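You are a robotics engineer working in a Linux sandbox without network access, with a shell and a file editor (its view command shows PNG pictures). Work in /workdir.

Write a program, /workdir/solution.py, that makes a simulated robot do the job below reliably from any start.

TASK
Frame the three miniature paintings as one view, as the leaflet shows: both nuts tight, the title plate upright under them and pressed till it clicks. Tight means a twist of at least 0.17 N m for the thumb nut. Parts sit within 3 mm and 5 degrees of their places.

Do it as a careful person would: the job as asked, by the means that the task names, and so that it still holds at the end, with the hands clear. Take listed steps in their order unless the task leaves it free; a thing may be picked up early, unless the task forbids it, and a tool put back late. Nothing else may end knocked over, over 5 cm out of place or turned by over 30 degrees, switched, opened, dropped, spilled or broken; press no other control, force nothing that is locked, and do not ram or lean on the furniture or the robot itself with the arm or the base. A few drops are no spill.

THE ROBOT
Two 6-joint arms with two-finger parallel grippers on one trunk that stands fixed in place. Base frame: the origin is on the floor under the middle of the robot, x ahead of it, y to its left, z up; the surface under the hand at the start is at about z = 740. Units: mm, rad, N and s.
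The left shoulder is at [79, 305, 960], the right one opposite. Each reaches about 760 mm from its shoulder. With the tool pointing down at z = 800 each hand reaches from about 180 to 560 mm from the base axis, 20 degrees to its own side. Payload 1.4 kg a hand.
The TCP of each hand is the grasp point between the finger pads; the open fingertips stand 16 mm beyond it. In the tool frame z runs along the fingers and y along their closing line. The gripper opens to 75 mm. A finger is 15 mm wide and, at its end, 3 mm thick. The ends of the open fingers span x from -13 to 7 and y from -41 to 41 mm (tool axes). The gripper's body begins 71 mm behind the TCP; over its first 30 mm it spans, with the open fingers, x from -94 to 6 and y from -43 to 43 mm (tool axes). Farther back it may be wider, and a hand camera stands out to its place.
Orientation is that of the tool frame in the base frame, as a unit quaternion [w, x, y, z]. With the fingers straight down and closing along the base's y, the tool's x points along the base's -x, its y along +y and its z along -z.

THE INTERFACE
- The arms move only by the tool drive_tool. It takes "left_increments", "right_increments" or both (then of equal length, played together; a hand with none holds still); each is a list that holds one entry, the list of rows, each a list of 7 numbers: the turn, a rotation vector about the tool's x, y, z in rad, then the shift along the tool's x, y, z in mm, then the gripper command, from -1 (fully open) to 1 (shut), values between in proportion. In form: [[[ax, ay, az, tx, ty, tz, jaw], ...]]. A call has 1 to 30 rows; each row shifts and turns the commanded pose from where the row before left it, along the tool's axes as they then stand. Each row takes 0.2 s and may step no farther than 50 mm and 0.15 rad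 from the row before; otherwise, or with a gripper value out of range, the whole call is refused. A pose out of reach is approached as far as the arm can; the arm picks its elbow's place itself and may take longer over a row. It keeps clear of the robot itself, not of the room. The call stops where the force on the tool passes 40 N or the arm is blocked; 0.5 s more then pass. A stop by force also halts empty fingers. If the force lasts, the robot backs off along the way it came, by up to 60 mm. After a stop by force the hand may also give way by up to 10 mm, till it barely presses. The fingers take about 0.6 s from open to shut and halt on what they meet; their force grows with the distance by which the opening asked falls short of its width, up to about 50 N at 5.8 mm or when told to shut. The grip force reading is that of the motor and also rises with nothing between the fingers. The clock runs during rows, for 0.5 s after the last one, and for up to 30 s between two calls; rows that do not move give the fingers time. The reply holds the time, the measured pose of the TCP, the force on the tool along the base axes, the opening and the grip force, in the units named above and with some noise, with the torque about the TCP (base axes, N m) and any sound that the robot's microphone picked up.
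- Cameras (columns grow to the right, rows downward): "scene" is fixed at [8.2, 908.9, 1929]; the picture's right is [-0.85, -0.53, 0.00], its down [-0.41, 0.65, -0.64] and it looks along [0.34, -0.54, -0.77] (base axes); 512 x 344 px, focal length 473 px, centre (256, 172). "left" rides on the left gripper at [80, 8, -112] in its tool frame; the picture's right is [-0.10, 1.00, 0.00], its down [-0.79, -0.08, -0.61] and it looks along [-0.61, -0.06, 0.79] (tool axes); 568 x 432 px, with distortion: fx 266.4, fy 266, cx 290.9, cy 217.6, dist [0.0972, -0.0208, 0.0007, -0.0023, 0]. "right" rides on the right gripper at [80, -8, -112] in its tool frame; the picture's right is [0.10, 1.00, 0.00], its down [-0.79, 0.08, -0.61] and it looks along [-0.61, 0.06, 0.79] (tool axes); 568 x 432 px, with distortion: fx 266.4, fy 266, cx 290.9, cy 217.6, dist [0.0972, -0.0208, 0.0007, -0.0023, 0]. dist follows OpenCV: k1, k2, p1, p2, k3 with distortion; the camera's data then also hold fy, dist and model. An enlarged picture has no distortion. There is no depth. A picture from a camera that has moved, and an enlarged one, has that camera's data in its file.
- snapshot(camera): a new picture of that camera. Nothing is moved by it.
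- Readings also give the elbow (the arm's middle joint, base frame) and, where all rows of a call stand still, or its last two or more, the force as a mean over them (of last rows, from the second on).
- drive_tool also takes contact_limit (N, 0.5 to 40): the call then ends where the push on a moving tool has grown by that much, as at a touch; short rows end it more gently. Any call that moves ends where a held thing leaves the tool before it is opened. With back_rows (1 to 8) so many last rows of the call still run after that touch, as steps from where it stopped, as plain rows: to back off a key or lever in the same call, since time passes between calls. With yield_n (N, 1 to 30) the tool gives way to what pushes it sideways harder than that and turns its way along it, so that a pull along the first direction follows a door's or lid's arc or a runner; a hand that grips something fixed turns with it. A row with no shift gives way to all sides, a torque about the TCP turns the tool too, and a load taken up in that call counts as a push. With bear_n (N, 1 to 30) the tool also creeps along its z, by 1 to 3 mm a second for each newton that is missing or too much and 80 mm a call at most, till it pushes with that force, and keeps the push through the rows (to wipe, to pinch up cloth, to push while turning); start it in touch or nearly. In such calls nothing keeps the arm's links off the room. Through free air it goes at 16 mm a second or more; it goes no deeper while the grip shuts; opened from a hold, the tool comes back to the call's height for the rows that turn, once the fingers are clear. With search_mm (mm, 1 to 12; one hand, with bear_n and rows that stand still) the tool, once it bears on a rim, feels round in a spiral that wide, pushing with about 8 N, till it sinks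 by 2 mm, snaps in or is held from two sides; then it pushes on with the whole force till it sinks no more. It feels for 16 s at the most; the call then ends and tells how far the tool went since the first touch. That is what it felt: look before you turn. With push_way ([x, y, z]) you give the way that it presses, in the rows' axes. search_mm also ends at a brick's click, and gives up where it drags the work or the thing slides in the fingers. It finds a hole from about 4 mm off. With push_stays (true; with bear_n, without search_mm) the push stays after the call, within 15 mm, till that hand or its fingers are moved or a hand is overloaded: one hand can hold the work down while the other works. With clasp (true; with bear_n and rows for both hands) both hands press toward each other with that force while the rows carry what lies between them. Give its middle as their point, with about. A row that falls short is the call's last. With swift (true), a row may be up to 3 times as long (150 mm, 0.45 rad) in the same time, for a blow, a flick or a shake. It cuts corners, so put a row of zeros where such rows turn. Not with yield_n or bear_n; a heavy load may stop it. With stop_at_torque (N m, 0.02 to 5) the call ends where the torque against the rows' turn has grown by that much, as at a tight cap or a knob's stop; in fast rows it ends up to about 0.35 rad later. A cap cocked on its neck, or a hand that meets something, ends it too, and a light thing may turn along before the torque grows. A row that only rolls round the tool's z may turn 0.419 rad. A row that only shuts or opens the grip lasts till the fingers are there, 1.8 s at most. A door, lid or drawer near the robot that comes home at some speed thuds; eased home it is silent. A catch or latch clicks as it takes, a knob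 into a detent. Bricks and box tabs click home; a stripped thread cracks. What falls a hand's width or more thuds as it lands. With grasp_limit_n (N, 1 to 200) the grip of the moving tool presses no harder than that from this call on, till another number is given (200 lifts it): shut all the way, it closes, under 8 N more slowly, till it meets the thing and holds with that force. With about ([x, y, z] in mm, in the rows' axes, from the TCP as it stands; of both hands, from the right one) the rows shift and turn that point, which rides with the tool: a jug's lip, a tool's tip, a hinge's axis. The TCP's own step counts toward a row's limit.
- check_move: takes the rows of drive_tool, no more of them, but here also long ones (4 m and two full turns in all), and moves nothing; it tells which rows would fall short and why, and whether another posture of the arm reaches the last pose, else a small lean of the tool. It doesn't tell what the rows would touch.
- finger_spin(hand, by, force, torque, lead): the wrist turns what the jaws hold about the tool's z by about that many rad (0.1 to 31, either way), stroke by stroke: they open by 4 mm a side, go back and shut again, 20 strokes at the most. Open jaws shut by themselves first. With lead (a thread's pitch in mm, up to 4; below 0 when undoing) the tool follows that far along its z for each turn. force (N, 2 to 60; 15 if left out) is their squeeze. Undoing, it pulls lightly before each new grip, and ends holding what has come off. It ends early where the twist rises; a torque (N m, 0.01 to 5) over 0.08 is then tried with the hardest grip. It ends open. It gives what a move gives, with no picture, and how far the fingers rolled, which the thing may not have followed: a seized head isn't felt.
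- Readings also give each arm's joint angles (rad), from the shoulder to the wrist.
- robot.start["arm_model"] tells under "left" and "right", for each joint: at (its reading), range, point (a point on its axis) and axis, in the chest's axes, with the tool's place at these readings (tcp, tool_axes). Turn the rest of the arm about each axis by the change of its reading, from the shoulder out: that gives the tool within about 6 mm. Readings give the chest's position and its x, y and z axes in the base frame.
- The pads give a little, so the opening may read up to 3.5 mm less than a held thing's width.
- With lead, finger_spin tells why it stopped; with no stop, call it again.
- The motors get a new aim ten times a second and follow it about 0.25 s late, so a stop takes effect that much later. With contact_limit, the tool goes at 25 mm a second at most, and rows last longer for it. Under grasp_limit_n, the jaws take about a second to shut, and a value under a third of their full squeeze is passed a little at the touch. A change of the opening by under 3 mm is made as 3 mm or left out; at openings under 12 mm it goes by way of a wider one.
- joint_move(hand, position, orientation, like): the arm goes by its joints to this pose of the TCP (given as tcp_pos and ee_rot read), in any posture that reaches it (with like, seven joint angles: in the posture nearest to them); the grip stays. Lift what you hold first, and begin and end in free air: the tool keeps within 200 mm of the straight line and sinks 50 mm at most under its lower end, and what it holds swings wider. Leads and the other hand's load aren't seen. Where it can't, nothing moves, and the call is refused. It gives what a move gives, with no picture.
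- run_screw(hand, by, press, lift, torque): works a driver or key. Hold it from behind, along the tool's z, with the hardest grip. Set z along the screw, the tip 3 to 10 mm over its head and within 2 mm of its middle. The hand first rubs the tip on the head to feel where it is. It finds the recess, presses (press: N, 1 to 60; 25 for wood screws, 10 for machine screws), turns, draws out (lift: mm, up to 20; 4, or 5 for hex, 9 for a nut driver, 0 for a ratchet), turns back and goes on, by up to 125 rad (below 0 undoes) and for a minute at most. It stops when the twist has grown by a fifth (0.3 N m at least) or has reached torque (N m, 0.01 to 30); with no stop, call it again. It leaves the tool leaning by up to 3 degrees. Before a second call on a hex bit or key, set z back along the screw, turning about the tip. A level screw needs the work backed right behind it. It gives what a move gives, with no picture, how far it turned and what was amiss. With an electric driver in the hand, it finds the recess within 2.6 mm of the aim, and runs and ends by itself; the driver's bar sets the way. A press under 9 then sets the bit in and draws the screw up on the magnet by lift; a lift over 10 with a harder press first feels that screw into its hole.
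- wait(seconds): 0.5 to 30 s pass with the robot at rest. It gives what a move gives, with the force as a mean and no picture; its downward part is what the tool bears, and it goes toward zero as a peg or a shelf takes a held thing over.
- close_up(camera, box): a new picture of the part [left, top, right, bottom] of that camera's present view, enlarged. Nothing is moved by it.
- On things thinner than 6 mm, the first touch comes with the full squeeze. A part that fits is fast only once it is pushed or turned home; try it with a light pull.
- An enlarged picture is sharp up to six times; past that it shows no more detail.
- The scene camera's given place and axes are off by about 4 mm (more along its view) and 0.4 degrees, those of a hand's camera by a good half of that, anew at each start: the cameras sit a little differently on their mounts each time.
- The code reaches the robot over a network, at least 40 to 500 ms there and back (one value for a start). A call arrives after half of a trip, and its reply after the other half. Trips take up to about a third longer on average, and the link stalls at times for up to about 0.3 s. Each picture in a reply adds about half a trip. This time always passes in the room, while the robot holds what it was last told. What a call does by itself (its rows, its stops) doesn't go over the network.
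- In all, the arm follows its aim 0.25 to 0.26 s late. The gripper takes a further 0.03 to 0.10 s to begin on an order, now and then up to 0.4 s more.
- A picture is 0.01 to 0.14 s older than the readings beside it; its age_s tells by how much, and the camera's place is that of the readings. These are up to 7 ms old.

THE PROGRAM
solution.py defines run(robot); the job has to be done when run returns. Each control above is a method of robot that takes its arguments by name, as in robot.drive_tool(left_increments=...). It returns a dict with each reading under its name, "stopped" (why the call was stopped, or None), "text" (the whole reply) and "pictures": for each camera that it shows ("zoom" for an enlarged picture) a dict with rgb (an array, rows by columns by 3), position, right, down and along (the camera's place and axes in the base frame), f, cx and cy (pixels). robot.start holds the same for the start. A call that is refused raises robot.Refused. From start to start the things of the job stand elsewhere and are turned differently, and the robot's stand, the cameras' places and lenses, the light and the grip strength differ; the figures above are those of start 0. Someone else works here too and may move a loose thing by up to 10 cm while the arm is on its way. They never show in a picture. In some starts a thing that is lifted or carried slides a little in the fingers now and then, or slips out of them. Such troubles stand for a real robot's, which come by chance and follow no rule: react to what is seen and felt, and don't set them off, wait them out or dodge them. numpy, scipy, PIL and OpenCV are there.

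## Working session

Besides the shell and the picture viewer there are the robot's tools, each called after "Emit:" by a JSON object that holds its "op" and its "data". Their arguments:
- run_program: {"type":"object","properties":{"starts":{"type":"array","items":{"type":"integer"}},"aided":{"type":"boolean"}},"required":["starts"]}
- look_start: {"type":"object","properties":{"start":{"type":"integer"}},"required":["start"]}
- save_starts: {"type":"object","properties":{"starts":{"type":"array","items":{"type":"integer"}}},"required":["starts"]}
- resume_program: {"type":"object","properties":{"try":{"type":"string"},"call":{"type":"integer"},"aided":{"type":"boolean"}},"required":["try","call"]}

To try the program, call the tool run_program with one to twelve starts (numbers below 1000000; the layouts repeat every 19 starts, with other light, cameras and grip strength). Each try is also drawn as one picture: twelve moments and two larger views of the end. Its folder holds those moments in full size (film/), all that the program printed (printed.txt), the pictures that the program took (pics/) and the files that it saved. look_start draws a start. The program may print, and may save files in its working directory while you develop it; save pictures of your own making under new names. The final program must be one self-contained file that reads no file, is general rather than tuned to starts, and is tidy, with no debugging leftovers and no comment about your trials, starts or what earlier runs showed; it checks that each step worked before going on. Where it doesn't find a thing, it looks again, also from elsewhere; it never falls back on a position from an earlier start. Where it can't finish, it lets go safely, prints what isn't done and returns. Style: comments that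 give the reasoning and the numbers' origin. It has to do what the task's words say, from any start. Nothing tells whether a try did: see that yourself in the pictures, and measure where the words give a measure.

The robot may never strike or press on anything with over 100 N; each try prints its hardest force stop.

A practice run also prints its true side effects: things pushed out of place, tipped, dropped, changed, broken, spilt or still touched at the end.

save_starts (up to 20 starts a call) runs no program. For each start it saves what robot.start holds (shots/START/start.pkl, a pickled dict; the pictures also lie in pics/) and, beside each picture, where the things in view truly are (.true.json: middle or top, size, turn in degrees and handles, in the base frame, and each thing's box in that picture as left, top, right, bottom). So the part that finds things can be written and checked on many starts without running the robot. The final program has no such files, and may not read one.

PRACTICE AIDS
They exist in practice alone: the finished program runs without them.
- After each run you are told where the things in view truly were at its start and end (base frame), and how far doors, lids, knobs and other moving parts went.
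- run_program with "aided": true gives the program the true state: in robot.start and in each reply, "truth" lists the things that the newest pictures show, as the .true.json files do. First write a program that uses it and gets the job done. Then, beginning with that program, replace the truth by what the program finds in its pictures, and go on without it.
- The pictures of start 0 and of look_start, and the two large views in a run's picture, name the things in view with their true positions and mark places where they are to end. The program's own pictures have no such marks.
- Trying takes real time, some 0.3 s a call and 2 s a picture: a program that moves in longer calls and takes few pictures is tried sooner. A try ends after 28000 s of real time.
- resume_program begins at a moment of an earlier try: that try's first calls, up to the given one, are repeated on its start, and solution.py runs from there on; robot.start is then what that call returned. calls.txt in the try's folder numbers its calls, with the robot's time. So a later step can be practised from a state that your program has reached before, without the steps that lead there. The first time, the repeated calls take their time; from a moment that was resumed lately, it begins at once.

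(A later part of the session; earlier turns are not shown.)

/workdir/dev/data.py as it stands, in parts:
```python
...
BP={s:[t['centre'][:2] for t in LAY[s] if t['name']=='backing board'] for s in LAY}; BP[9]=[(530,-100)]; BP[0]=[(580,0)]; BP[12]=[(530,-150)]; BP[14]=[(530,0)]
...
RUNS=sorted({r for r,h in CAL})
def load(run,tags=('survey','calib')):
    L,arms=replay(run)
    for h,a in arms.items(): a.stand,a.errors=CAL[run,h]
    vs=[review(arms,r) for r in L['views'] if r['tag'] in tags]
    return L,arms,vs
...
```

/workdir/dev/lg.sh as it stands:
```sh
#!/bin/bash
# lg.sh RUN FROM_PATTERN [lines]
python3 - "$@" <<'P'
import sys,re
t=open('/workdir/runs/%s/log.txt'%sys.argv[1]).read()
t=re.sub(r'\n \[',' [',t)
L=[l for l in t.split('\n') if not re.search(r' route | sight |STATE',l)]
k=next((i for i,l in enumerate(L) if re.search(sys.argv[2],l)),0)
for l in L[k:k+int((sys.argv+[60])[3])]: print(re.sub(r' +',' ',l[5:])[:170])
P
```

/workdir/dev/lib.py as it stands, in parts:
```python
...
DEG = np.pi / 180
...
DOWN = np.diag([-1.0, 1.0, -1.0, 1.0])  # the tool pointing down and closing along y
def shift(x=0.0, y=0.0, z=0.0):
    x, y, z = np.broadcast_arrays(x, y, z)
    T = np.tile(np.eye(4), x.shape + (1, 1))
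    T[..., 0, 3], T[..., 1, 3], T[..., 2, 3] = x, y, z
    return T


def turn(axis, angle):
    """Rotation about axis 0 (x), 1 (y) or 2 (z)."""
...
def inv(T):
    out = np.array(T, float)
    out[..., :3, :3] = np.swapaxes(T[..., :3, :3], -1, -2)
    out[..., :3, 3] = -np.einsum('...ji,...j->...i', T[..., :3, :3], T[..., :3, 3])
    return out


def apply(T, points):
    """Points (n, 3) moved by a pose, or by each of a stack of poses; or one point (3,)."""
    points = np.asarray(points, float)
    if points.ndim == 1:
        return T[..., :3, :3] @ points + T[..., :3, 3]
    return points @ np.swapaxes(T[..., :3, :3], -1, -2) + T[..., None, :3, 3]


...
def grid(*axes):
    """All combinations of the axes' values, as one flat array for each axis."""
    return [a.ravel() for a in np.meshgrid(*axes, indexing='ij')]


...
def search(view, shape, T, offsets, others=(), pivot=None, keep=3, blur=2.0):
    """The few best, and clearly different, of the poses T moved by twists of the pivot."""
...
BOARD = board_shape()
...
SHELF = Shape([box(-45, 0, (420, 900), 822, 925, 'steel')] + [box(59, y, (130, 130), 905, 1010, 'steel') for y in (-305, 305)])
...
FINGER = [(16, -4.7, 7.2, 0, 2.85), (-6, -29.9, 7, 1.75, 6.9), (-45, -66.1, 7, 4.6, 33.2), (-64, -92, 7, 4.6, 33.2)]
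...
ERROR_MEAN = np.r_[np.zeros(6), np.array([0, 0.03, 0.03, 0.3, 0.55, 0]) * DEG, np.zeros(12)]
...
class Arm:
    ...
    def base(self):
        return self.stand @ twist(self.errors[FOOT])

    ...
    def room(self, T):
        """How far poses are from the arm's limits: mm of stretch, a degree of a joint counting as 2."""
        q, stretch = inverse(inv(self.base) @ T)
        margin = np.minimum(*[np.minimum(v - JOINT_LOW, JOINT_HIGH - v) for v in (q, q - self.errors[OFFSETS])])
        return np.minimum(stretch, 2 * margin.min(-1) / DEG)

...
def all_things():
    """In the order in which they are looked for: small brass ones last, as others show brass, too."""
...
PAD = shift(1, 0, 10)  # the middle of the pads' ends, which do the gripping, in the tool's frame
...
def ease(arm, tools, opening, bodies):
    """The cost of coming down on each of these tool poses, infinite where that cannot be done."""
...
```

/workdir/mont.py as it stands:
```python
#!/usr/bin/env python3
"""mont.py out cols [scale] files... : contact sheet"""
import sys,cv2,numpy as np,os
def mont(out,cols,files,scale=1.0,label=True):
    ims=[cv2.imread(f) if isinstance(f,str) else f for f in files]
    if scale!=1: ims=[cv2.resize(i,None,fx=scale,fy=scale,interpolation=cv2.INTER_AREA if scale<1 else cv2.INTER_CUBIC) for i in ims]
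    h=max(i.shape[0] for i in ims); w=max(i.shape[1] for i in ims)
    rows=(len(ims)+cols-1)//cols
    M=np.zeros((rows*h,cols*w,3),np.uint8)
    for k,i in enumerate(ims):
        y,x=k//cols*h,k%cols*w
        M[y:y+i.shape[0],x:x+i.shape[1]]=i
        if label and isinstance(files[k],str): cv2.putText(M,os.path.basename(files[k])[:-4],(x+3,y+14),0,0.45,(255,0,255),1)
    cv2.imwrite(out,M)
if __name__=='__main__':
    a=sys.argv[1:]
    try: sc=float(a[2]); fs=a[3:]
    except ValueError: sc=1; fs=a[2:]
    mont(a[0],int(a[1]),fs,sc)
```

```bash
cd /workdir; grep " sight \| board \|misfit" runs/028_start38/log.txt | head -32| sed 's/^ *[0-9]* //; s/  */ /g'; ls runs/028_start38/fits | head -20; ./mont.py /tmp/a.jpg 3 runs/028_start38/fits/{029_board,031,033,035,038,162}*.jpg
```

```text
#29 sight 0.16 32 [-6.5 -3.1 8.1 | 1.5 -1.4 0.9]
#29 sight 0.28 41 [-14.2 17.3 8.3 | 2.0 0.5 0.5]
#29 sight 0.14 7 [-2.4 -12.4 -13.6 | -1.9 0.7 1.1]
#29 sight 0.07 5 [20.9 -22.3 -1.5 | -1.1 -0.6 -3.0]
#29 board 0.49 0 [595.0 -10.0 740.0 | 0.0 0.0 -86.0]
#29 sight 0.10 17 [-16.8 -0.8 -24.1 | -6.8 -1.3 2.0]
#29 sight 0.12 12 [-40.1 21.4 -47.9 | -4.1 1.6 5.5]
#29 board 0.40 0 [600.0 -547.5 740.0 | 0.0 0.0 -94.0]
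#29 sight 0.05 14 [1.8 -5.8 1.0 | -3.6 -2.9 -0.5]
#29 sight 0.08 15 [2.6 -26.0 45.3 | 4.0 3.9 -1.6]
#29 sight 0.09 10 [-3.7 3.1 -9.9 | -5.0 0.4 1.4]
#29 sight 0.12 12 [-0.8 -12.2 -28.8 | -3.9 -0.7 1.5]
#29 board 0.38 0 [572.5 297.5 740.0 | 0.0 0.0 -86.0]
#29 sight 0.27 70 [-16.9 10.1 -16.7 | -1.9 -0.0 -1.7]
#29 sight 0.37 78 [-11.7 22.3 -7.8 | -1.9 -2.2 0.9]
#29 sight 0.39 61 [3.3 -2.1 -11.0 | -0.5 -0.6 -0.6]
#29 sight 0.42 36 [0.2 -0.4 -0.4 | -0.1 0.7 -0.2]
#29 sight 0.38 35 [1.1 -2.0 -3.5 | -1.4 -0.0 -0.6]
#29 board 0.75 2 [581.5 2.5 738.3 | -0.9 0.1 -89.8]
#31 sight 0.45 213 [-6.1 0.6 1.6 | -0.1 0.7 0.3]
#33 sight 0.43 213 [2.5 0.8 -0.1 | -0.2 -0.1 0.1]
#35 sight 0.39 168 [0.5 2.8 0.5 | 0.5 -0.1 -0.1]
#35 misfit [1.26 1.47 3.07 1.64 1.59]
#42 sight 0.39 174 [-5.9 -7.9 12.2 | 1.8 -2.8 -0.8]
#42 sight 0.34 136 [-3.5 3.0 0.5 | 0.7 0.9 -0.4]
#42 sight 0.39 138 [-0.0 0.5 1.0 | -0.3 0.4 -0.3]
#42 sight 0.12 25 [-8.3 -26.7 24.7 | -0.9 -1.0 -0.3]
#42 sight 0.29 41 [-3.2 8.1 -3.8 | 0.5 0.7 -0.7]
#42 board 0.74 2 [571.3 7.3 740.0 | -1.2 0.1 -87.2]
#42 misfit [2.03 2.21]
#74 board 0.33 92 [0.3 -0.9 3.7 | 1.1 1.3 -0.2]
#78 board 0.19 78 [-0.0 1.1 -0.4 | 0.5 0.2 0.2]
014_fingers.jpg
028_fingers.jpg
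029_board.jpg
031_board.jpg
033_board.jpg
035_board.jpg
042_board.jpg
045_yellow_painting.jpg
066_yellow_painting.jpg
073_held_yellow_painting.jpg
074_board.jpg
077_held_yellow_painting.jpg
078_board.jpg
082_held_yellow_painting.jpg
083_board.jpg
086_board.jpg
086_seated_yellow_painting.jpg
089_blue_painting.jpg
104_blue_painting.jpg
112_held_blue_painting.jpg[ WARN:0@0.011] global loadsave.cpp:275 findDecoder imread_('runs/028_start38/fits/038*.jpg'): can't open/read file: check file path/integrity
Traceback (most recent call last):
  File "/workdir/./mont.py", line 19, in <module>
    mont(a[0],int(a[1]),fs,sc)
    ~~~~^^^^^^^^^^^^^^^^^^^^^^
  File "/workdir/./mont.py", line 7, in mont
    h=max(i.shape[0] for i in ims); w=max(i.shape[1] for i in ims)
  File "/workdir/./mont.py", line 7, in <genexpr>
    h=max(i.shape[0] for i in ims); w=max(i.shape[1] for i in ims)
          ^^^^^^^
AttributeError: 'NoneType' object has no attribute 'shape'
```

```bash
cd /workdir; ./mont.py /tmp/a.jpg 3 runs/028_start38/fits/{031,033,035,074,078,162}*.jpg
```

```text
(no output)
```

View /tmp/a.jpg

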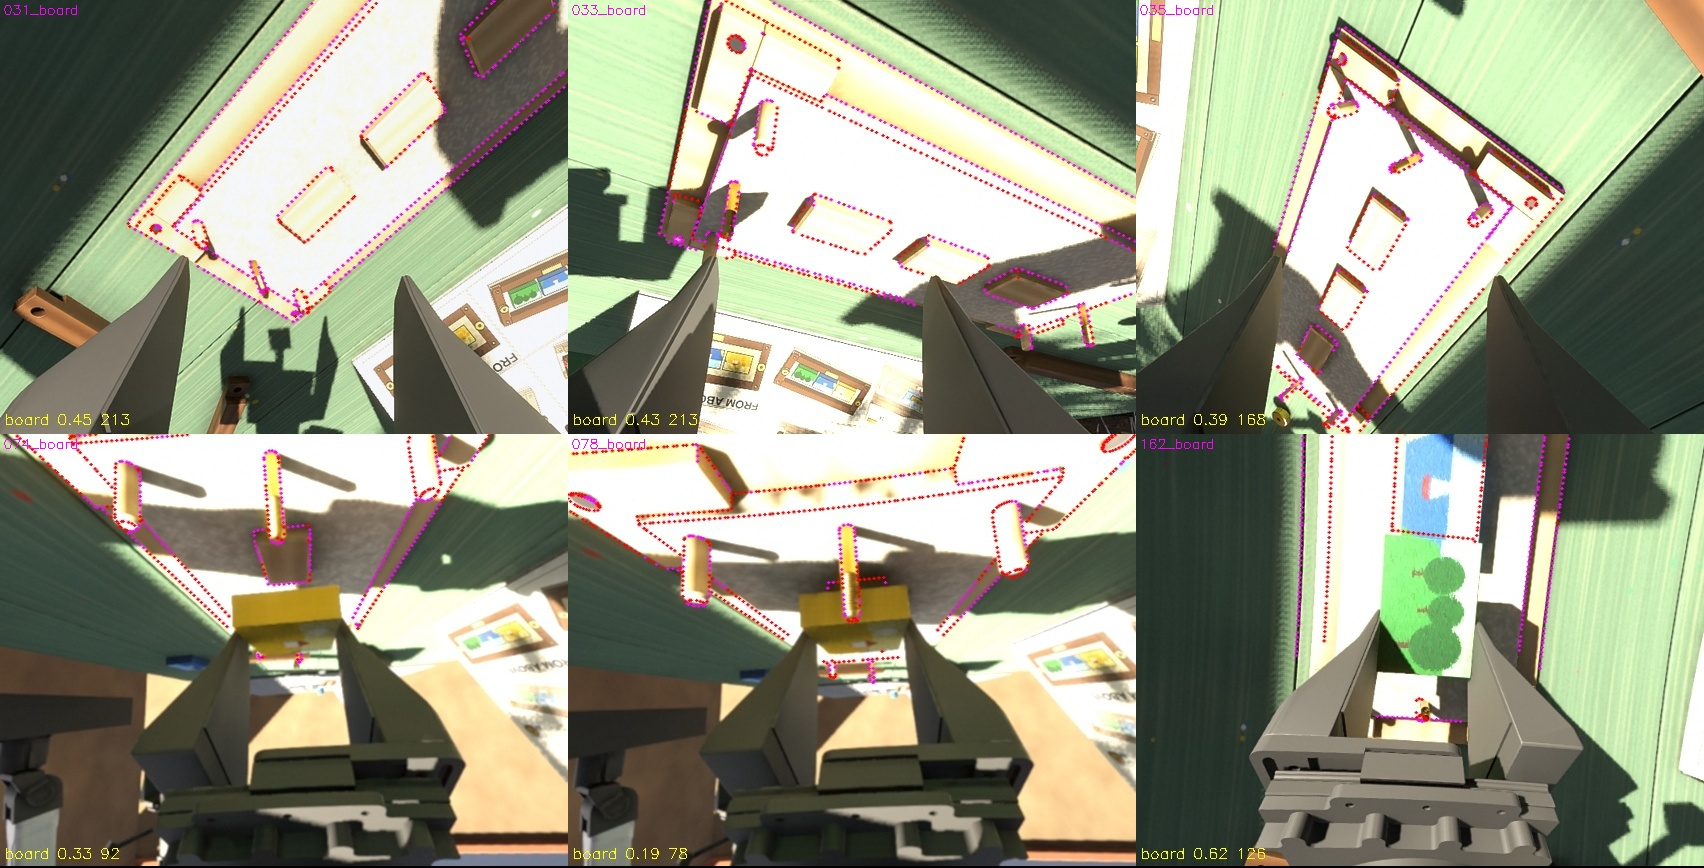

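```bash
cd /workdir; for x in "40 624" "40 660" "41 302" "42 266" "42 319" "44 284" "44 175"; do set -- $x; dev/lg.sh 028_start$1 "#$2 gripped" 40 | grep "gripped\|held" | head -3; done; dev/lg.sh 028_start40 "#612 gripped" 4; cat > /tmp/s1.py <<'E'
from lib import *
import sys
L=pickle.load(open('/workdir/runs/028_start40/log.pkl','rb'))
for c in L['calls']:
    if c['n'] in (163,164,165,612,613,614): print(c['n'],len(c['rows']),c['rows'][:,3:6].round(0).tolist(),c['reply']['time'],c['reply']['left_tcp_pos'],c['reply']['left_opening'],c['reply']['left_gripper_force'],c['reply']['stopped'])
E
./py /tmp/s1.py
```

```text
#624 gripped marked rail 21.7 [ 1.1 -0.99 1.05]
#627 held 0.58 117 14 3 [-2.9 -2.9 0.0 | -3.8 -0.3 -1.0]
#632 held 0.57 111 14 3 [-2.9 -3.0 0.1 | -3.8 -0.4 -1.1]
#660 gripped left rail 20.9 [1.91 0.15 0.22]
#663 held 0.61 91 14 3 [0.6 -3.1 1.3 | -7.4 0.1 -2.8]
#668 held 0.59 86 14 3 [0.2 -3.0 1.6 | -6.8 0.0 -2.8]
#302 gripped plain rail 21.9 [-1.23 -1.01 1.41]
#305 held 0.36 45 14 3 [-4.2 -4.3 -13.6 | -6.9 9.0 -1.4]
#308 held 0.42 53 14 3 [-5.7 -6.0 -14.8 | -9.9 11.7 -2.2]
#266 gripped plain rail 21.8 [-0.58 -1.3 1.12]
#269 held 0.52 66 14 3 [-0.7 0.7 1.4 | 2.0 2.2 0.1]
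#274 held 0.50 63 14 3 [-0.4 1.9 -3.1 | 2.7 0.1 -0.3]
#319 gripped marked rail 21.5 [-0.62 -1.83 3.08]
#322 held 0.68 93 14 3 [-0.6 -0.6 2.4 | -12.5 -0.6 2.6]
#327 held 0.58 81 14 3 [-0.7 -1.1 2.5 | -13.9 -0.3 2.5]
#284 gripped right rail 21.3 [ 1.96 -2.44 4.22]
#287 held 0.63 96 14 3 [2.3 -4.9 1.3 | -15.6 1.0 -0.5]
#291 held 0.61 91 14 3 [2.1 -4.6 1.4 | -15.0 1.0 -0.5]
#175 gripped plain rail 21.0 [ 0.64 0.81 13.7 ]
#178 held 0.69 101 4 1 [-2.4 1.3 -0.7 | 1.2 0.2 -0.2]
#182 held 0.67 98 4 1 [-2.1 1.4 0.9 | 1.1 0.5 -0.2]
#612 gripped marked rail 21.3 [ 0.35 1.21 -1.03]
#613 STOP left stopped in row 6 (left hand): the held thing left the tool; the commanded pose is now the measured one
#613 TEXT ['stopped in row 6 (left hand): the held thing left the tool; the commanded pose is now the measured one']
#613 SETBACK the marked rail slipped out
163 1 [[0.0, 0.0, 0.0]] 288.5 [668.2, 327.0, 758.2] 21.3 56.1 None
164 6 [[-4.0, 0.0, -4.0], [-7.0, 0.0, -7.0], [-11.0, 0.0, -11.0], [-11.0, 0.0, -11.0], [-7.0, 0.0, -7.0], [-4.0, 0.0, -4.0]] 290.7 [664.1, 327.0, 812.0] 0.0 40.9 stopped in row 6 (left hand): the held thing left the tool; the commanded pose is now the measured one
165 1 [[0.0, -0.0, 0.0]] 291.6 [664.0, 326.9, 812.3] 0.0 41.4 None
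612 1 [[0.0, 0.0, 0.0]] 1051.8 [628.7, 319.0, 755.8] 21.3 55.6 None
613 6 [[-3.0, -0.0, -4.0], [-6.0, -1.0, -9.0], [-9.0, -1.0, -13.0], [-9.0, -1.0, -13.0], [-6.0, -1.0, -9.0], [-3.0, -0.0, -4.0]] 1054.1 [624.1, 318.5, 807.1] 0.0 39.1 stopped in row 6 (left hand): the held thing left the tool; the commanded pose is now the measured one
614 1 [[0.0, 0.0, 0.0]] 1055.0 [625.0, 317.7, 808.8] 0.0 39.1 None
```

```bash
cd /workdir; dev/lg.sh 028_start40 "#463 gripped" 42
```

```text
#463 gripped marked rail 21.3 [ 1.13 0.21 -0.45]
#466 held 0.53 94 14 3 [1.3 1.3 0.7 | 0.4 -1.0 0.5]
#467 board 0.56 191 [-1.0 -0.8 1.6 | 0.1 0.1 -0.1]
#467 to goal [-4.0 -0.5 36.4 | 0.3 -0.3 0.9]
#468 arrive [-2.66 0.88 2.32] 3.4
#469 arrive [-0.12 1.67 -1.3 ] 1.9
#470 arrive [ 1.2 0.22 -0.12] 1.4
#471 held 0.49 85 14 3 [1.3 1.2 0.6 | 0.2 -0.9 0.5]
#472 board 0.56 202 [-0.5 -1.0 1.4 | 0.0 0.1 0.1]
#472 to goal [0.5 0.0 25.2 | -0.0 0.1 -0.1]
#473 level 16.2 [[ 2.12 0.47 16.43] [ 2.12 0.35 17.55]] [ 5. -1.9 -1.4]
#474 level 10.8 [[ 1.76 0.6 10.69] [ 1.76 0.65 11.36]] [-0.5 0. 0.1]
#475 level 5.4 [[1.92 0.91 6.2 ] [1.92 0.96 7.43]] [ 0.5 -0.8 0. ]
#476 pushed [[1.59 0.89 0.87] [1.59 1.39 2.03]] [ 5. -1.3 -0.1]
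#477 level 0.0 [[ 1.93 0.88 -0.66] [ 1.92 0.96 1.38]] [-4.4 2.2 -0.5]
#480 held 0.35 49 14 3 [1.6 0.1 6.2 | -0.6 -3.5 0.1]
#481 board 0.49 199 [0.1 -1.0 0.6 | 0.3 0.2 0.3]
#481 to goal [2.0 0.1 6.2 | -0.3 -3.0 0.1]
#481 heights [-1.21 13.68]
#483 held 0.48 82 14 3 [1.4 1.4 2.1 | 0.2 -1.9 0.6]
#484 board 0.55 206 [-0.5 -0.9 0.8 | 0.0 0.1 0.2]
#484 to goal [0.5 0.2 19.2 | 0.2 -0.9 0.4]
#485 arrive [ 0.71 -0.25 0.7 ] 1.1
#486 arrive [ 0.55 0.34 -0.02] 0.6
#487 held 0.50 88 14 3 [1.3 1.3 1.9 | 0.2 -1.8 0.6]
#488 board 0.56 201 [0.5 -0.7 0.5 | 0.1 0.1 0.1]
#488 to goal [0.5 -0.4 25.4 | 0.2 -0.2 -0.0]
#489 level 16.2 [[ 1.72 1.93 19.59] [ 1.72 1.88 20.48]] [ 0.7 -0.3 0.7]
#490 pushed [[0.23 0.8 7.78] [0.22 2.54 6.34]] [-1. -0.5 -1.3]
#491 level 10.8 [[0.62 0.77 7.09] [0.61 2.34 5.81]] [-5.9 2.6 -0.7]
#492 level 5.4 [[0.89 1.24 6.02] [0.89 2.81 5.31]] [-1.3 1.8 0.8]
#493 level 0.0 [[1.29 1.08 3.98] [1.29 1.92 4.09]] [-0.1 -0.4 0.6]
#494 pushed [[ 0.89 1.16 -0.8 ] [ 0.88 1.74 0.92]] [-1.6 0. 0.7]
#497 held 0.38 55 14 3 [1.2 1.7 3.5 | 0.3 -2.7 0.7]
#498 board 0.48 201 [0.5 0.0 -0.5 | 0.3 0.1 -0.2]
#498 to goal [1.2 0.6 2.1 | 1.2 -1.4 0.2]
#498 heights [-1.4 5.65]
#500 held 0.50 88 14 3 [1.4 1.5 3.3 | 0.3 -2.5 0.7]
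#501 board 0.55 205 [0.3 -0.1 0.3 | 0.1 0.1 -0.0]
#501 to goal [-1.2 0.0 20.7 | 0.7 -0.8 0.3]
#502 arrive [-0.34 0.72 -1.48] 1.2
#503 arrive [-0.98 1.13 -0.28] 2.2
```

```bash
cd /workdir; cat > dev/st.py <<'E'
import re,glob,sys
for f in sorted(glob.glob('/workdir/runs/*/log.txt')):
    if f.split('/')[3][:3]<sys.argv[1]: continue
    t=re.sub(r'\n \[',' [',open(f).read()).split('\n'); cur=None; out=[]
    for i,l in enumerate(t):
        m=re.search(r"PLAN (.*) \('(\w)\w+', True, '[\d.]+', '\[(\S+) \S+ \S+ \| (\S+) (\S+) (\S+)\]",l)
        if m: cur=m; n=0
        if 'held' in l and 'TEXT' not in l and 'STOP' not in l: held=l
        if 'to goal' in l: tg=l
        if 'heights' in l and cur and re.search(sys.argv[2],cur[1]):
            n+=1
            if n<3: print(f.split('/')[3],l.split()[1],cur[1],cur[2],'x',cur[3],'c',cur[4],'l',cur[5],'|',held.split('held')[1],'|',tg.split('to goal')[1],l.split('heights')[1])
E
python3 dev/st.py 017 'plain|marked'
```

```text
020_start15 #175 plain rail r x 69.0 c 180.0 l 0.0 |  0.44 43 [-0.0 -0.1 -0.3 | 0.6 -0.4 0.2] to goal [-0.0 0.1 -4.0 | 0.2 -1.3 0.0] |  [-0.0 0.1 -4.0 | 0.2 -1.3 0.0]  [-7.27 -0.73]
020_start15 #206 marked rail r x -89.1 c 172.0 l 30.0 |  0.67 68 [-0.1 -0.0 0.2 | 0.2 0.0 -0.0] to goal [1.9 -0.0 0.0 | 0.0 -0.2 -0.3] |  [1.9 -0.0 0.0 | 0.0 -0.2 -0.3]  [-0.57  0.65]
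028_start39 #194 plain rail l x -89.9 c 172.0 l 35.0 |  0.46 64 14 3 [-2.6 9.4 11.5 | 7.4 -6.0 4.8] |  [-6.4 -13.6 5.0 | -0.3 -2.5 0.5]  [-0.96 11.05]
028_start39 #223 plain rail l x -89.9 c 172.0 l 35.0 |  0.42 65 14 3 [-1.7 8.5 -1.1 | 5.5 -0.2 4.7] |  [-1.0 0.8 19.5 | 0.5 0.1 0.2]  [19.65 19.31]
028_start40 #218 plain rail l x -91.3 c 172.0 l 45.0 |  0.48 76 14 3 [2.3 10.5 5.5 | 5.8 -2.7 5.7] |  [-7.7 -15.3 37.5 | 0.9 -3.0 0.7]  [30.29 44.74]
028_start40 #249 plain rail l x -91.3 c 172.0 l 45.0 |  0.56 88 14 3 [2.1 9.9 11.9 | 5.9 -6.4 5.2] |  [-12.0 -24.8 19.6 | -0.1 -0.4 0.3]  [18.67 20.41]
028_start40 #421 plain rail r x -74.9 c 180.0 l 35.0 |  0.50 64 14 3 [0.5 -1.0 0.6 | -0.8 -0.3 -0.4] |  [1.8 -1.0 3.2 | -0.3 -1.9 -0.4]  [-1.52  7.92]
028_start40 #452 plain rail r x -74.9 c 180.0 l 35.0 |  0.48 59 14 3 [0.5 -0.1 -1.1 | -0.4 0.1 -0.0] |  [1.7 -0.1 1.1 | -0.1 -1.2 -0.3]  [-1.82  3.93]
028_start40 #481 marked rail l x -89.9 c 180.0 l 35.0 |  0.35 49 14 3 [1.6 0.1 6.2 | -0.6 -3.5 0.1] |  [2.0 0.1 6.2 | -0.3 -3.0 0.1]  [-1.21 13.68]
028_start40 #498 marked rail l x -89.9 c 180.0 l 35.0 |  0.38 55 14 3 [1.2 1.7 3.5 | 0.3 -2.7 0.7] |  [1.2 0.6 2.1 | 1.2 -1.4 0.2]  [-1.4   5.65]
028_start40 #648 marked rail r x -86.6 c -172.0 l 15.0 |  0.54 97 14 3 [-3.0 -3.6 0.7 | -5.1 -0.6 -1.3] |  [1.1 -0.2 -0.3 | -1.4 -0.2 -0.3]  [-0.87  0.26]
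028_start41 #196 plain rail r x -69.0 c 180.0 l 0.0 |  0.46 63 14 3 [0.7 -1.3 -2.5 | -1.0 -1.4 -0.5] |  [1.4 1.4 19.7 | 0.1 -1.0 0.2]  [17.3  22.13]
028_start41 #220 plain rail r x -69.0 c 180.0 l 0.0 |  0.41 47 14 3 [0.4 -0.3 -7.6 | -1.0 0.8 -0.1] |  [0.3 1.5 -5.0 | -0.3 1.8 0.2]  [-0.57 -9.48]
028_start41 #263 plain rail r x -69.9 c 180.0 l 5.0 |  0.37 41 14 3 [3.4 -0.9 3.1 | 0.0 -2.3 -0.4] |  [1.2 0.3 2.2 | -0.1 -1.7 -0.2]  [-2.04  6.46]
028_start41 #290 plain rail r x -69.9 c 180.0 l 5.0 |  0.33 37 14 3 [2.6 -0.4 -0.2 | -0.1 -0.6 -0.1] |  [0.2 0.9 -2.5 | 0.1 0.3 -0.0]  [-1.84 -3.16]
028_start41 #332 plain rail r x -69.0 c -172.0 l 0.0 |  0.46 55 14 3 [-3.8 -5.8 -12.1 | -10.0 9.9 -1.9] |  [1.3 0.5 -1.1 | -1.3 -0.9 -0.1]  [-3.2   1.06]
028_start41 #373 plain rail r x 67.3 c 180.0 l -10.0 |  0.43 39 14 3 [0.8 0.5 -2.5 | 1.2 -0.8 -0.1] |  [0.1 -1.3 -1.8 | 0.3 0.1 0.2]  [-1.65 -2.04]
028_start42 #253 plain rail r x -65.6 c 180.0 l -20.0 |  0.41 39 14 3 [-0.6 1.7 -2.6 | 0.7 0.4 0.6] |  [-0.1 0.5 -0.1 | 0.7 -1.1 0.4]  [-2.75  2.52]
028_start42 #295 plain rail r x 69.9 c -172.0 l 5.0 |  0.47 49 14 3 [-1.2 1.7 -1.4 | 3.3 1.1 -0.3] |  [-0.0 -0.7 -4.5 | 0.1 -1.3 0.2]  [-7.68 -1.28]
028_start42 #343 marked rail r x -67.3 c -164.0 l -10.0 |  0.53 67 14 3 [-0.5 -1.0 2.3 | -13.6 -0.1 2.5] |  [-0.5 0.7 -0.5 | 1.2 -0.1 0.2]  [-0.76 -0.27]
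028_start44 #200 plain rail r x 86.6 c 180.0 l 15.0 |  0.54 68 14 3 [-2.8 1.2 -0.4 | 0.1 0.6 -0.3] |  [-1.5 0.0 -2.0 | -1.9 0.5 -0.2]  [-0.74 -3.35]
028_start44 #237 marked rail r x 69.9 c 180.0 l 5.0 |  0.59 86 4 1 [0.4 0.8 -2.1 | -0.2 -1.3 -0.1] |  [-1.0 -0.7 0.9 | 0.3 0.6 0.2]  [ 2.49 -0.66]
```

```bash
cd /workdir; ./mont.py /tmp/a.jpg 3 runs/028_start41/fits/{195_held,196_board,219_held,220_board,223_seated,293_seated}*.jpg
```

```text
(no output)
```

View /tmp/a.jpg

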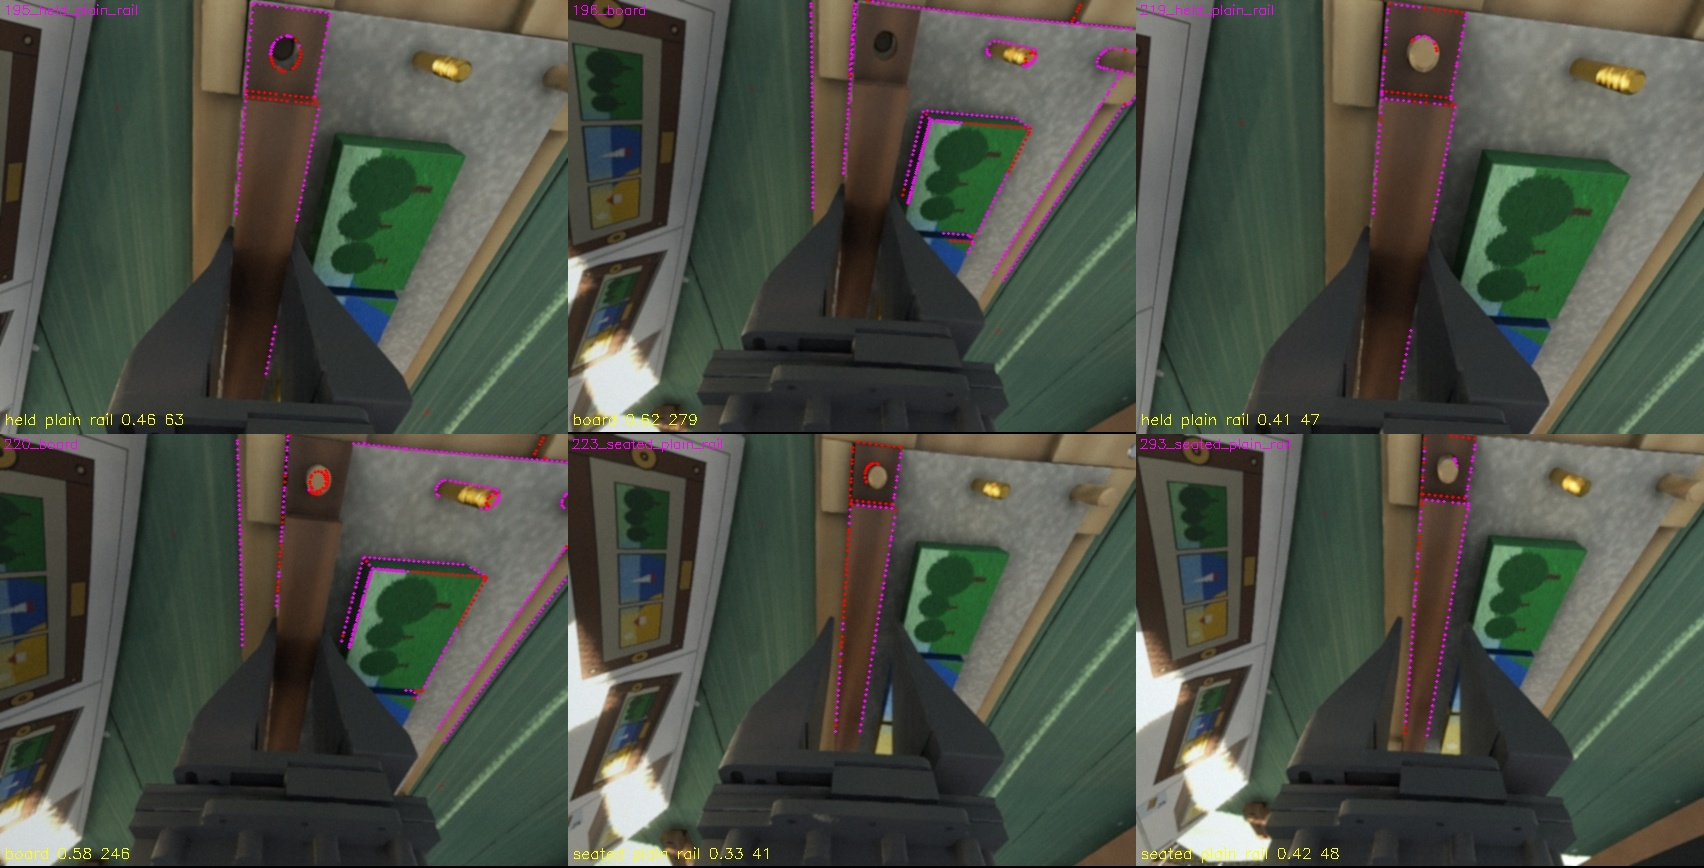

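```bash
cd /workdir; dev/lg.sh 028_start42 "#797 gripped" 34 | grep -v arrive; dev/lg.sh 028_start42 "#797 gripped" 400 | grep "heights" | head -14 | tr '\n' ' '; echo; dev/lg.sh 028_start42 "#1136 gripped" 400 | grep -v "arrive\|board\|held\|look\|level\|title 0" | cut -c1-150 | head -70
```

```text
#797 gripped right nut 22.8 [-0.45 -0.39 -2.17]
#800 held 0.78 115 4 0.3 [-1.7 -0.1 -1.8 | -0.2 0.7 -0.2]
#801 board 0.56 320 [-0.1 0.3 0.3 | 0.2 -0.1 0.2]
#801 to goal [-0.6 2.3 21.0 | -0.4 0.4 0.2]
#804 held 0.77 110 4 0.3 [-0.6 -0.6 -0.9 | -0.6 0.1 -0.2]
#805 board 0.55 288 [0.4 0.3 0.1 | 0.2 -0.2 0.2]
#805 to goal [2.1 1.1 10.7 | -0.6 -0.5 0.2]
#809 held 0.74 106 4 0.3 [-1.0 -0.4 -1.3 | -0.4 0.3 -0.2]
#810 board 0.55 293 [0.3 0.7 0.1 | 0.3 -0.0 0.2]
#810 to goal [0.1 0.3 6.8 | -0.2 0.7 0.1]
#811 level 0.7999999999999972 [[-0.38 -0.8 5. ]] [-0.3 0.2 1.9]
#812 pushed [[-0.8 -1.37 4.84]] [-1.7 0.3 3.1]
#813 pushed [[-0.19 -1.17 4.34]] [ 4.6 -0.9 4. ]
#815 held 0.73 104 4 0.3 [-0.9 -0.4 -1.2 | -0.3 0.2 -0.1]
#816 board 0.56 293 [0.2 0.3 0.4 | 0.2 -0.1 0.2]
#816 to goal [0.8 0.4 5.2 | 0.2 0.1 -0.0]
#816 heights [5.24]
#818 held 0.75 107 4 0.3 [-0.7 -0.5 -1.0 | -0.4 0.1 -0.1]
#819 board 0.56 298 [-0.3 0.7 0.0 | 0.2 -0.1 0.2]
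#819 to goal [-0.0 -1.0 7.6 | -0.3 0.5 -0.0]
#823 held 0.77 109 4 0.3 [-1.1 -0.3 -1.3 | -0.2 0.3 -0.1]
#824 board 0.56 295 [-0.5 0.1 0.5 | 0.1 -0.1 0.1]
#824 to goal [0.6 0.1 8.8 | 0.1 0.4 -0.2]
#825 level 0.7999999999999972 [[-0.84 -1.14 5.05]] [-1.5 0.1 2. ]
#826 pushed [[-0.06 -1.6 4.21]] [-2.8 -0.1 2.8]
#827 pushed [[ 0.08 -1.65 4.08]] [-2.4 1. 5.4]
#816 heights [5.24] #830 heights [5.02] #854 heights [4.86] #878 heights [4.89] #903 heights [4.95] #922 heights [4.83] #959 heights [5.79] #982 heights [5.8] #1006 heights [5.69] #1031 heights [5.82] #1055 heights [5.8] #1080 heights [-0.1] #1162 heights [4.74 4.84] 
#1136 gripped plate 13.7 [-0.26 -0.56 -0.43]
#1140 to goal [4.5 0.7 29.0 | -0.6 -0.5 0.4]
#1144 to goal [-4.8 0.5 10.9 | 1.7 1.3 0.2]
#1149 to goal [-2.2 2.4 11.1 | 0.2 0.0 0.2]
#1154 to goal [-1.4 1.9 9.3 | 0.3 -0.2 0.1]
#1158 pushed [[ 0.31 -0.87 3.45] [ 0.31 -1. 3.6 ]] [-1.9 -0.9 3.6]
#1162 to goal [-2.6 0.3 4.8 | -0.3 -0.2 0.4]
#1162 heights [4.74 4.84]
#1165 to goal [2.5 -1.2 3.4 | -1.9 -2.2 -0.2]
#1168 to goal [-6.0 0.0 11.7 | 1.4 1.1 0.4]
#1173 to goal [-3.1 -0.7 9.2 | -0.4 0.2 0.4]
#1177 to goal [-0.5 1.4 9.0 | 0.2 -0.6 0.0]
#1184 to goal [-2.6 2.8 4.2 | 0.7 0.3 0.5]
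#1184 heights [4.24 4.07]
#1187 SEATED plate 0.75 25 [-0.6 2.4 1.4 | -1.4 -1.1 -0.4]
#1187 SETBACK the plate does not lie right
#1190 PLAN plate ('right', True, '0.3', '[-0.1 0.0 31.6 | 180.0 5.0 -0.0]', '[0.0 -54.0 18.8 | 0.0 0.0 0.0]')
#1196 gripped plate 14.0 [ 0.39 -0.91 0. ]
#1200 to goal [-1.7 -2.1 26.1 | 0.4 0.6 0.7]
#1205 to goal [2.4 0.6 8.7 | 0.1 -0.2 0.1]
#1209 to goal [1.4 1.4 8.1 | -0.2 -0.3 -0.1]
#1214 to goal [0.6 1.4 7.8 | -0.1 0.2 -0.0]
#1220 to goal [0.6 1.8 2.1 | -0.1 0.3 -0.1]
#1220 heights [2.11 1.96]
#1223 SEATED plate 0.90 25 [0.3 2.1 0.6 | -2.0 1.1 0.3]
#1223 SETBACK the plate does not lie right
#1226 PLAN plate ('right', True, '0.3', '[-1.0 0.0 31.0 | 180.0 0.0 -0.0]', '[0.0 -54.0 18.8 | 0.0 0.0 0.0]')
#1232 gripped plate 14.0 [ 0.43 0.99 -0.66]
#1236 to goal [1.0 -1.1 26.8 | -0.3 1.7 -0.1]
#1241 to goal [1.4 2.0 11.3 | 0.0 -1.4 0.1]
#1246 to goal [0.1 1.7 10.4 | 0.0 0.3 0.3]
#1250 to goal [0.6 1.7 9.0 | -0.0 0.0 -0.3]
#1256 to goal [1.4 1.4 3.2 | -0.1 -0.6 0.1]
#1256 heights [3. 3.38]
#1259 SEATED plate 0.78 23 [0.5 1.0 1.0 | -1.1 1.7 0.5]
#1265 press 5 [-0.56 0.17 5.17] [1.5 0.6 5.9] [('title plate', [477.0, -202.0, 780.0], -90.0, 0)]
#1266 press 10 [-0.33 -0.74 3.86] [-0.7 1.4 11. ] [('title plate', [477.0, -202.0, 780.0], -90.0, 0)]
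#1267 press 14 [-1.86 -1.74 2.74] [-4. -0.3 15.1] [('title plate', [477.0, -202.0, 780.0], -90.0, 0)]
#1268 press 18 [-0.56 -0.47 2.67] [ 1.6 1.7 18.3] [('title plate', [477.0, -202.0, 780.0], -90.0, 0)]
#1269 press 22 [-0.6 -1.34 1.77] [-0.2 0.5 22.8] [('title plate', [477.0, -202.0, 780.0], -90.0, 0)]
#1270 press 26 [-0.28 -3.31 0.02] [-1.7 0.2 25.8] [('title plate', [477.0, -202.0, 780.0], -90.0, 0)]
#1271 press 30 [ 0.95 -5.7 -4.7 ] [ 0.7 0.2 29.1] [('title plate', [477.0, -202.0, 780.0], -90.0, 0)]
#1275 SEATED plate 0.83 26 [1.4 1.3 1.9 | -1.6 1.2 0.3]
#1275 SETBACK the plate did not click in
#1284 press 5 [-1.29 -1.09 4.31] [-2.2 -0.5 5.7] [('title plate', [477.0, -203.0, 780.0], -90.0, 0)]
#1285 press 10 [-1.12 -1.68 3.76] [ 1.5 2.1 11.3] [('title plate', [477.0, -203.0, 780.0], -90.0, 0)]
#1286 press 14 [-0.36 -1.2 2.98] [ 1.4 1.6 14.8] [('title plate', [477.0, -203.0, 780.0], -90.0, 0)]
#1287 press 18 [-1.11 -1.6 2.58] [ 0.3 0.5 19.5] [('title plate', [477.0, -203.0, 780.0], -90.0, 0)]
#1288 press 22 [-1.26 -2.25 1.24] [ 1.5 1. 22.6] [('title plate', [477.0, -203.0, 780.0], -90.0, 0)]
#1289 press 26 [-0.56 -4.22 -0.55] [ 0.2 0. 27.5] [('title plate', [477.0, -203.0, 780.0], -90.0, 0)]
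#1290 press 30 [-0.02 -5.81 -4.14] [ 2.1 1.1 30.9] [('title plate', [477.0, -203.0, 780.0], -90.0, 0)]
#1294 SEATED plate 0.71 24 [1.0 0.8 2.0 | -0.4 3.0 0.2]
#1294 SETBACK the plate did not click in
#1303 press 5 [-1.61 1.41 0.33] [2. 1.7 5. ] [('title plate', [476.0, -200.0, 775.0], -90.0, 0)]
#1304 press 10 [-1.7 0.6 -1.42] [-2.2 -0.2 10.5] [('title plate', [476.0, -200.0, 775.0], -90.0, 0)]
#1305 press 14 [-1.67 0.5 -2.24] [-0.9 1.5 15.5] [('title plate', [476.0, -200.0, 775.0], -90.0, 0)]
#1306 TEXT ['heard: snap']
#1306 press 18 [-1.64 0.44 -3.62] [-0.9 -0.1 17.6] [('title plate', [476.0, -200.0, 774.0], -90.0, 0)]
#1307 press 22 [-1.61 0.25 -3.84] [ 1.2 0.7 22.9] [('title plate', [476.0, -200.0, 774.0], -90.0, 0)]
#1311 SEATED plate 0.72 33 [-0.4 0.2 -2.4 | -0.7 2.2 -0.4]
```

```bash
cd /workdir; ls runs/028_start42/fits | grep -E "^(79|81|10[5-8])" | tr '\n' ' '; ./mont.py /tmp/a.jpg 3 runs/028_start42/fits/{800_held,815_held,816_board,1054_held,1079_held,1080_board}*.jpg; dev/lg.sh 028_start42 "#936 gripped" 400 | grep -B1 "heights" | grep "to goal" | head -6;  dev/lg.sh 028_start42 "#797 gripped" 400 | grep -B1 "heights" | grep "to goal" | head -6
```

```text
1054_held_right_nut.jpg 1055_board.jpg 1057_held_right_nut.jpg 1058_board.jpg 1062_held_right_nut.jpg 1063_board.jpg 1067_held_right_nut.jpg 1068_board.jpg 106_blue_painting.jpg 1072_held_right_nut.jpg 1073_board.jpg 1079_held_right_nut.jpg 1080_board.jpg 791_right_nut.jpg 810_board.jpg 815_held_right_nut.jpg 816_board.jpg 818_held_right_nut.jpg 819_board.jpg #959 to goal [-1.5 1.7 5.8 | 0.4 -0.6 0.2]
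#982 to goal [-0.8 1.0 5.8 | 0.0 -0.2 0.4]
#1006 to goal [0.3 2.2 5.7 | 0.2 -0.5 0.4]
#1031 to goal [-3.1 1.5 5.8 | 0.1 -0.1 0.4]
#1055 to goal [-2.0 3.3 5.8 | 0.5 -0.5 0.1]
#1080 to goal [0.0 0.1 -0.1 | -2.1 0.9 -0.0]
#816 to goal [0.8 0.4 5.2 | 0.2 0.1 -0.0]
#830 to goal [0.8 0.3 5.0 | -0.5 0.4 -0.0]
#854 to goal [2.3 -0.5 4.9 | -0.1 -0.2 0.3]
#878 to goal [0.9 1.8 4.9 | 0.2 -0.5 0.2]
#903 to goal [2.2 1.4 4.9 | -0.2 -0.1 0.2]
#922 to goal [0.1 0.4 4.8 | 0.2 -0.2 0.4]
```

```bash
cd /workdir; ./mont.py /tmp/a.jpg 3 runs/028_start42/fits/{800_held,815_held,816_board,1054_held,1079_held,1080_board}*.jpg && echo ok
```

```text
ok
```

View /tmp/a.jpg

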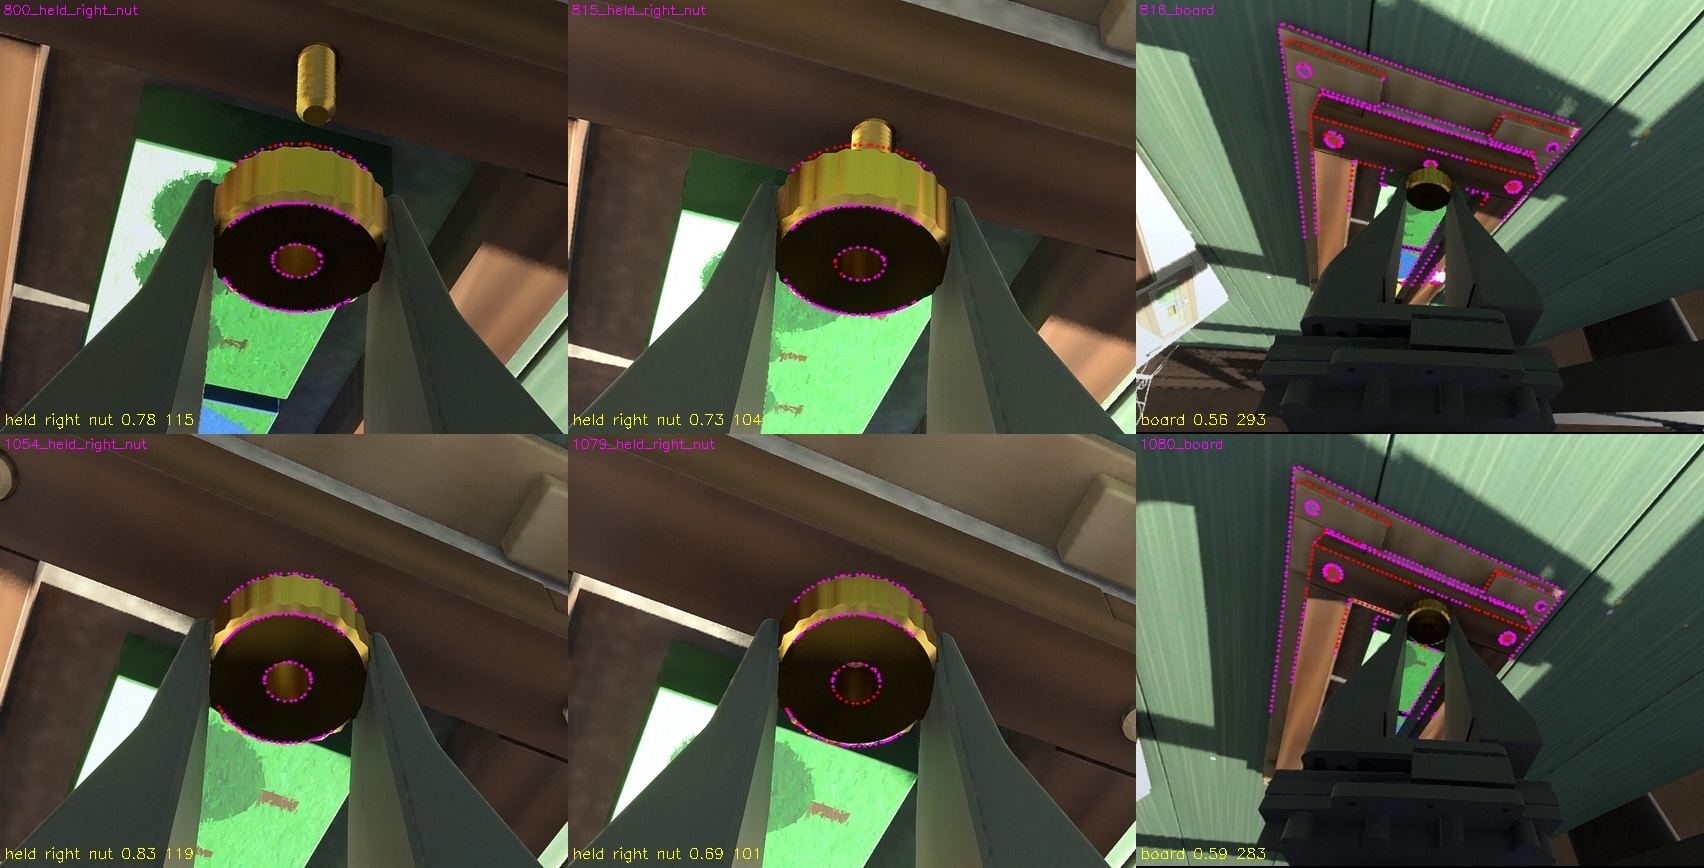

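```bash
cd /workdir; cat > /tmp/r1.py <<'E'
from data import *
print(sorted((s,tuple(v[0])) for s,v in BP.items() if v))
L,arms,vs=load(RUNS[0],())
th=all_things()
for bx,by in sorted({tuple(v[0]) for v in BP.values() if v}):
    for a in arms.values():
        a.errors[:]=ERROR_MEAN; a.stand=turn(2,np.pi/2)@shift(-bx,-by,-740)@a.foot
    a=arms['left']
    B=[(BOARD,np.eye(4)),(SHELF,a.base@inv(a.foot))]+[(t.shape,t.goal) for n,t in th.items() if 'paint' in n]
    t=th['plain rail']; out=[]
    for spots in (-70,-85),(-100,),(-118,),(0,30,60,85),:
        best=[]
        for roll in 0,4,8,12,16,20:
            x,lean,goalk,sg=grid(spots,np.arange(-40,66,5)*DEG,(0,1),(-1,1))
            G=shift(x)@turn(1,-lean)@DOWN@inv(PAD)
            tips=[(xx,side*20,16) for xx in FINGER[0][1:3] for side in(-1,1)]
            G[:,2,3]+=4-apply(G,tips)[...,2].min(-1)
            goals=t.goal@t.alike[goalk.astype(int)]@shift(z=10)@turn(0,sg*roll*DEG)@shift(z=-10)
            if roll: goals=shift(z=12)@goals
            for a in arms.values():
                c=ease(a,goals@G,34,B); r=np.where(np.isfinite(c),np.minimum(a.room(goals@G),a.room(shift(z=25)@goals@G)),-99); k=r.argmax()
                ok=r>12
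                if ok.any(): k=np.flatnonzero(ok)[abs(lean[ok]).argmin()]
                if r[k]>8: best.append('%s r%d l%d x%d room%d'%(a.name[0],roll,round(lean[k]/DEG),x[k],r[k]))
            if best: break
        out.append(' '.join(best))
    print(bx,by,' | '.join(out))
E
./py /tmp/r1.py
```

```text
[(0, (580, 0)), (1, (480.0, -150.0)), (2, (530.0, -100.0)), (3, (480.0, -200.0)), (4, (530.0, -200.0)), (5, (530.0, -100.0)), (6, (480.0, -50.0)), (7, (480.0, -200.0)), (8, (530.0, -50.0)), (9, (530, -100)), (10, (480.0, -50.0)), (11, (480.0, -150.0)), (12, (530, -150)), (13, (480.0, -200.0)), (14, (530, 0)), (15, (480.0, -200.0)), (16, (480.0, -150.0)), (17, (480.0, 0.0)), (18, (480.0, -100.0))]
480.0 -200.0 l r0 l50 x-85 room9 r r0 l0 x-70 room25 | l r0 l50 x-100 room16 r r0 l0 x-100 room19 | l r0 l45 x-118 room12 r r0 l0 x-118 room15 | r r0 l0 x0 room42
480.0 -150.0 l r0 l45 x-70 room13 r r0 l0 x-70 room14 | l r0 l40 x-100 room14 r r0 l0 x-100 room45 | l r0 l40 x-118 room21 r r0 l0 x-118 room49 | r r0 l0 x0 room30
480.0 -100.0 l r0 l35 x-85 room17 r r0 l0 x-70 room24 | l r0 l30 x-100 room13 r r0 l0 x-100 room33 | l r0 l30 x-118 room20 r r0 l0 x-118 room38 | r r0 l0 x0 room19
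480.0 -50.0 l r0 l25 x-85 room16 r r0 l5 x-70 room13 | l r0 l20 x-100 room12 r r0 l0 x-100 room17 | l r0 l20 x-118 room19 r r0 l0 x-118 room23 | l r0 l-15 x85 room13 r r0 l0 x30 room14
480.0 0.0 l r0 l15 x-85 room17 r r0 l15 x-85 room17 | l r0 l10 x-100 room14 r r0 l10 x-100 room14 | l r0 l5 x-118 room12 r r0 l5 x-118 room12 | l r0 l0 x85 room16 r r0 l0 x85 room16
530.0 -200.0 r r0 l-25 x-70 room10 | r r0 l-25 x-100 room8 | r r4 l0 x-118 room20 | r r0 l40 x30 room10
530 -150 r r4 l5 x-85 room13 | l r4 l55 x-100 room10 r r4 l0 x-100 room12 | l r4 l55 x-118 room16 r r4 l0 x-118 room15 | r r0 l-25 x0 room11
530.0 -100.0 r r0 l45 x-70 room12 | r r0 l40 x-100 room9 | l r4 l45 x-118 room13 r r4 l10 x-118 room14 | r r0 l-25 x30 room10
530.0 -50.0 l r0 l50 x-85 room10 r r0 l45 x-70 room13 | l r0 l50 x-100 room12 r r0 l45 x-100 room13 | l r0 l50 x-118 room14 r r0 l45 x-118 room12 | l r0 l-40 x85 room12 r r0 l-30 x85 room12
530 0 l r0 l50 x-70 room14 r r0 l50 x-70 room14 | l r0 l45 x-100 room12 r r0 l45 x-100 room12 | l r0 l45 x-118 room13 r r0 l45 x-118 room13 | l r0 l-35 x85 room13 r r0 l-35 x85 room13
580 0 l r12 l55 x-85 room11 r r12 l55 x-85 room11 | l r12 l55 x-100 room12 r r12 l55 x-100 room12 | l r12 l55 x-118 room11 r r12 l55 x-118 room11 | l r16 l-20 x85 room14 r r16 l-20 x85 room14
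```

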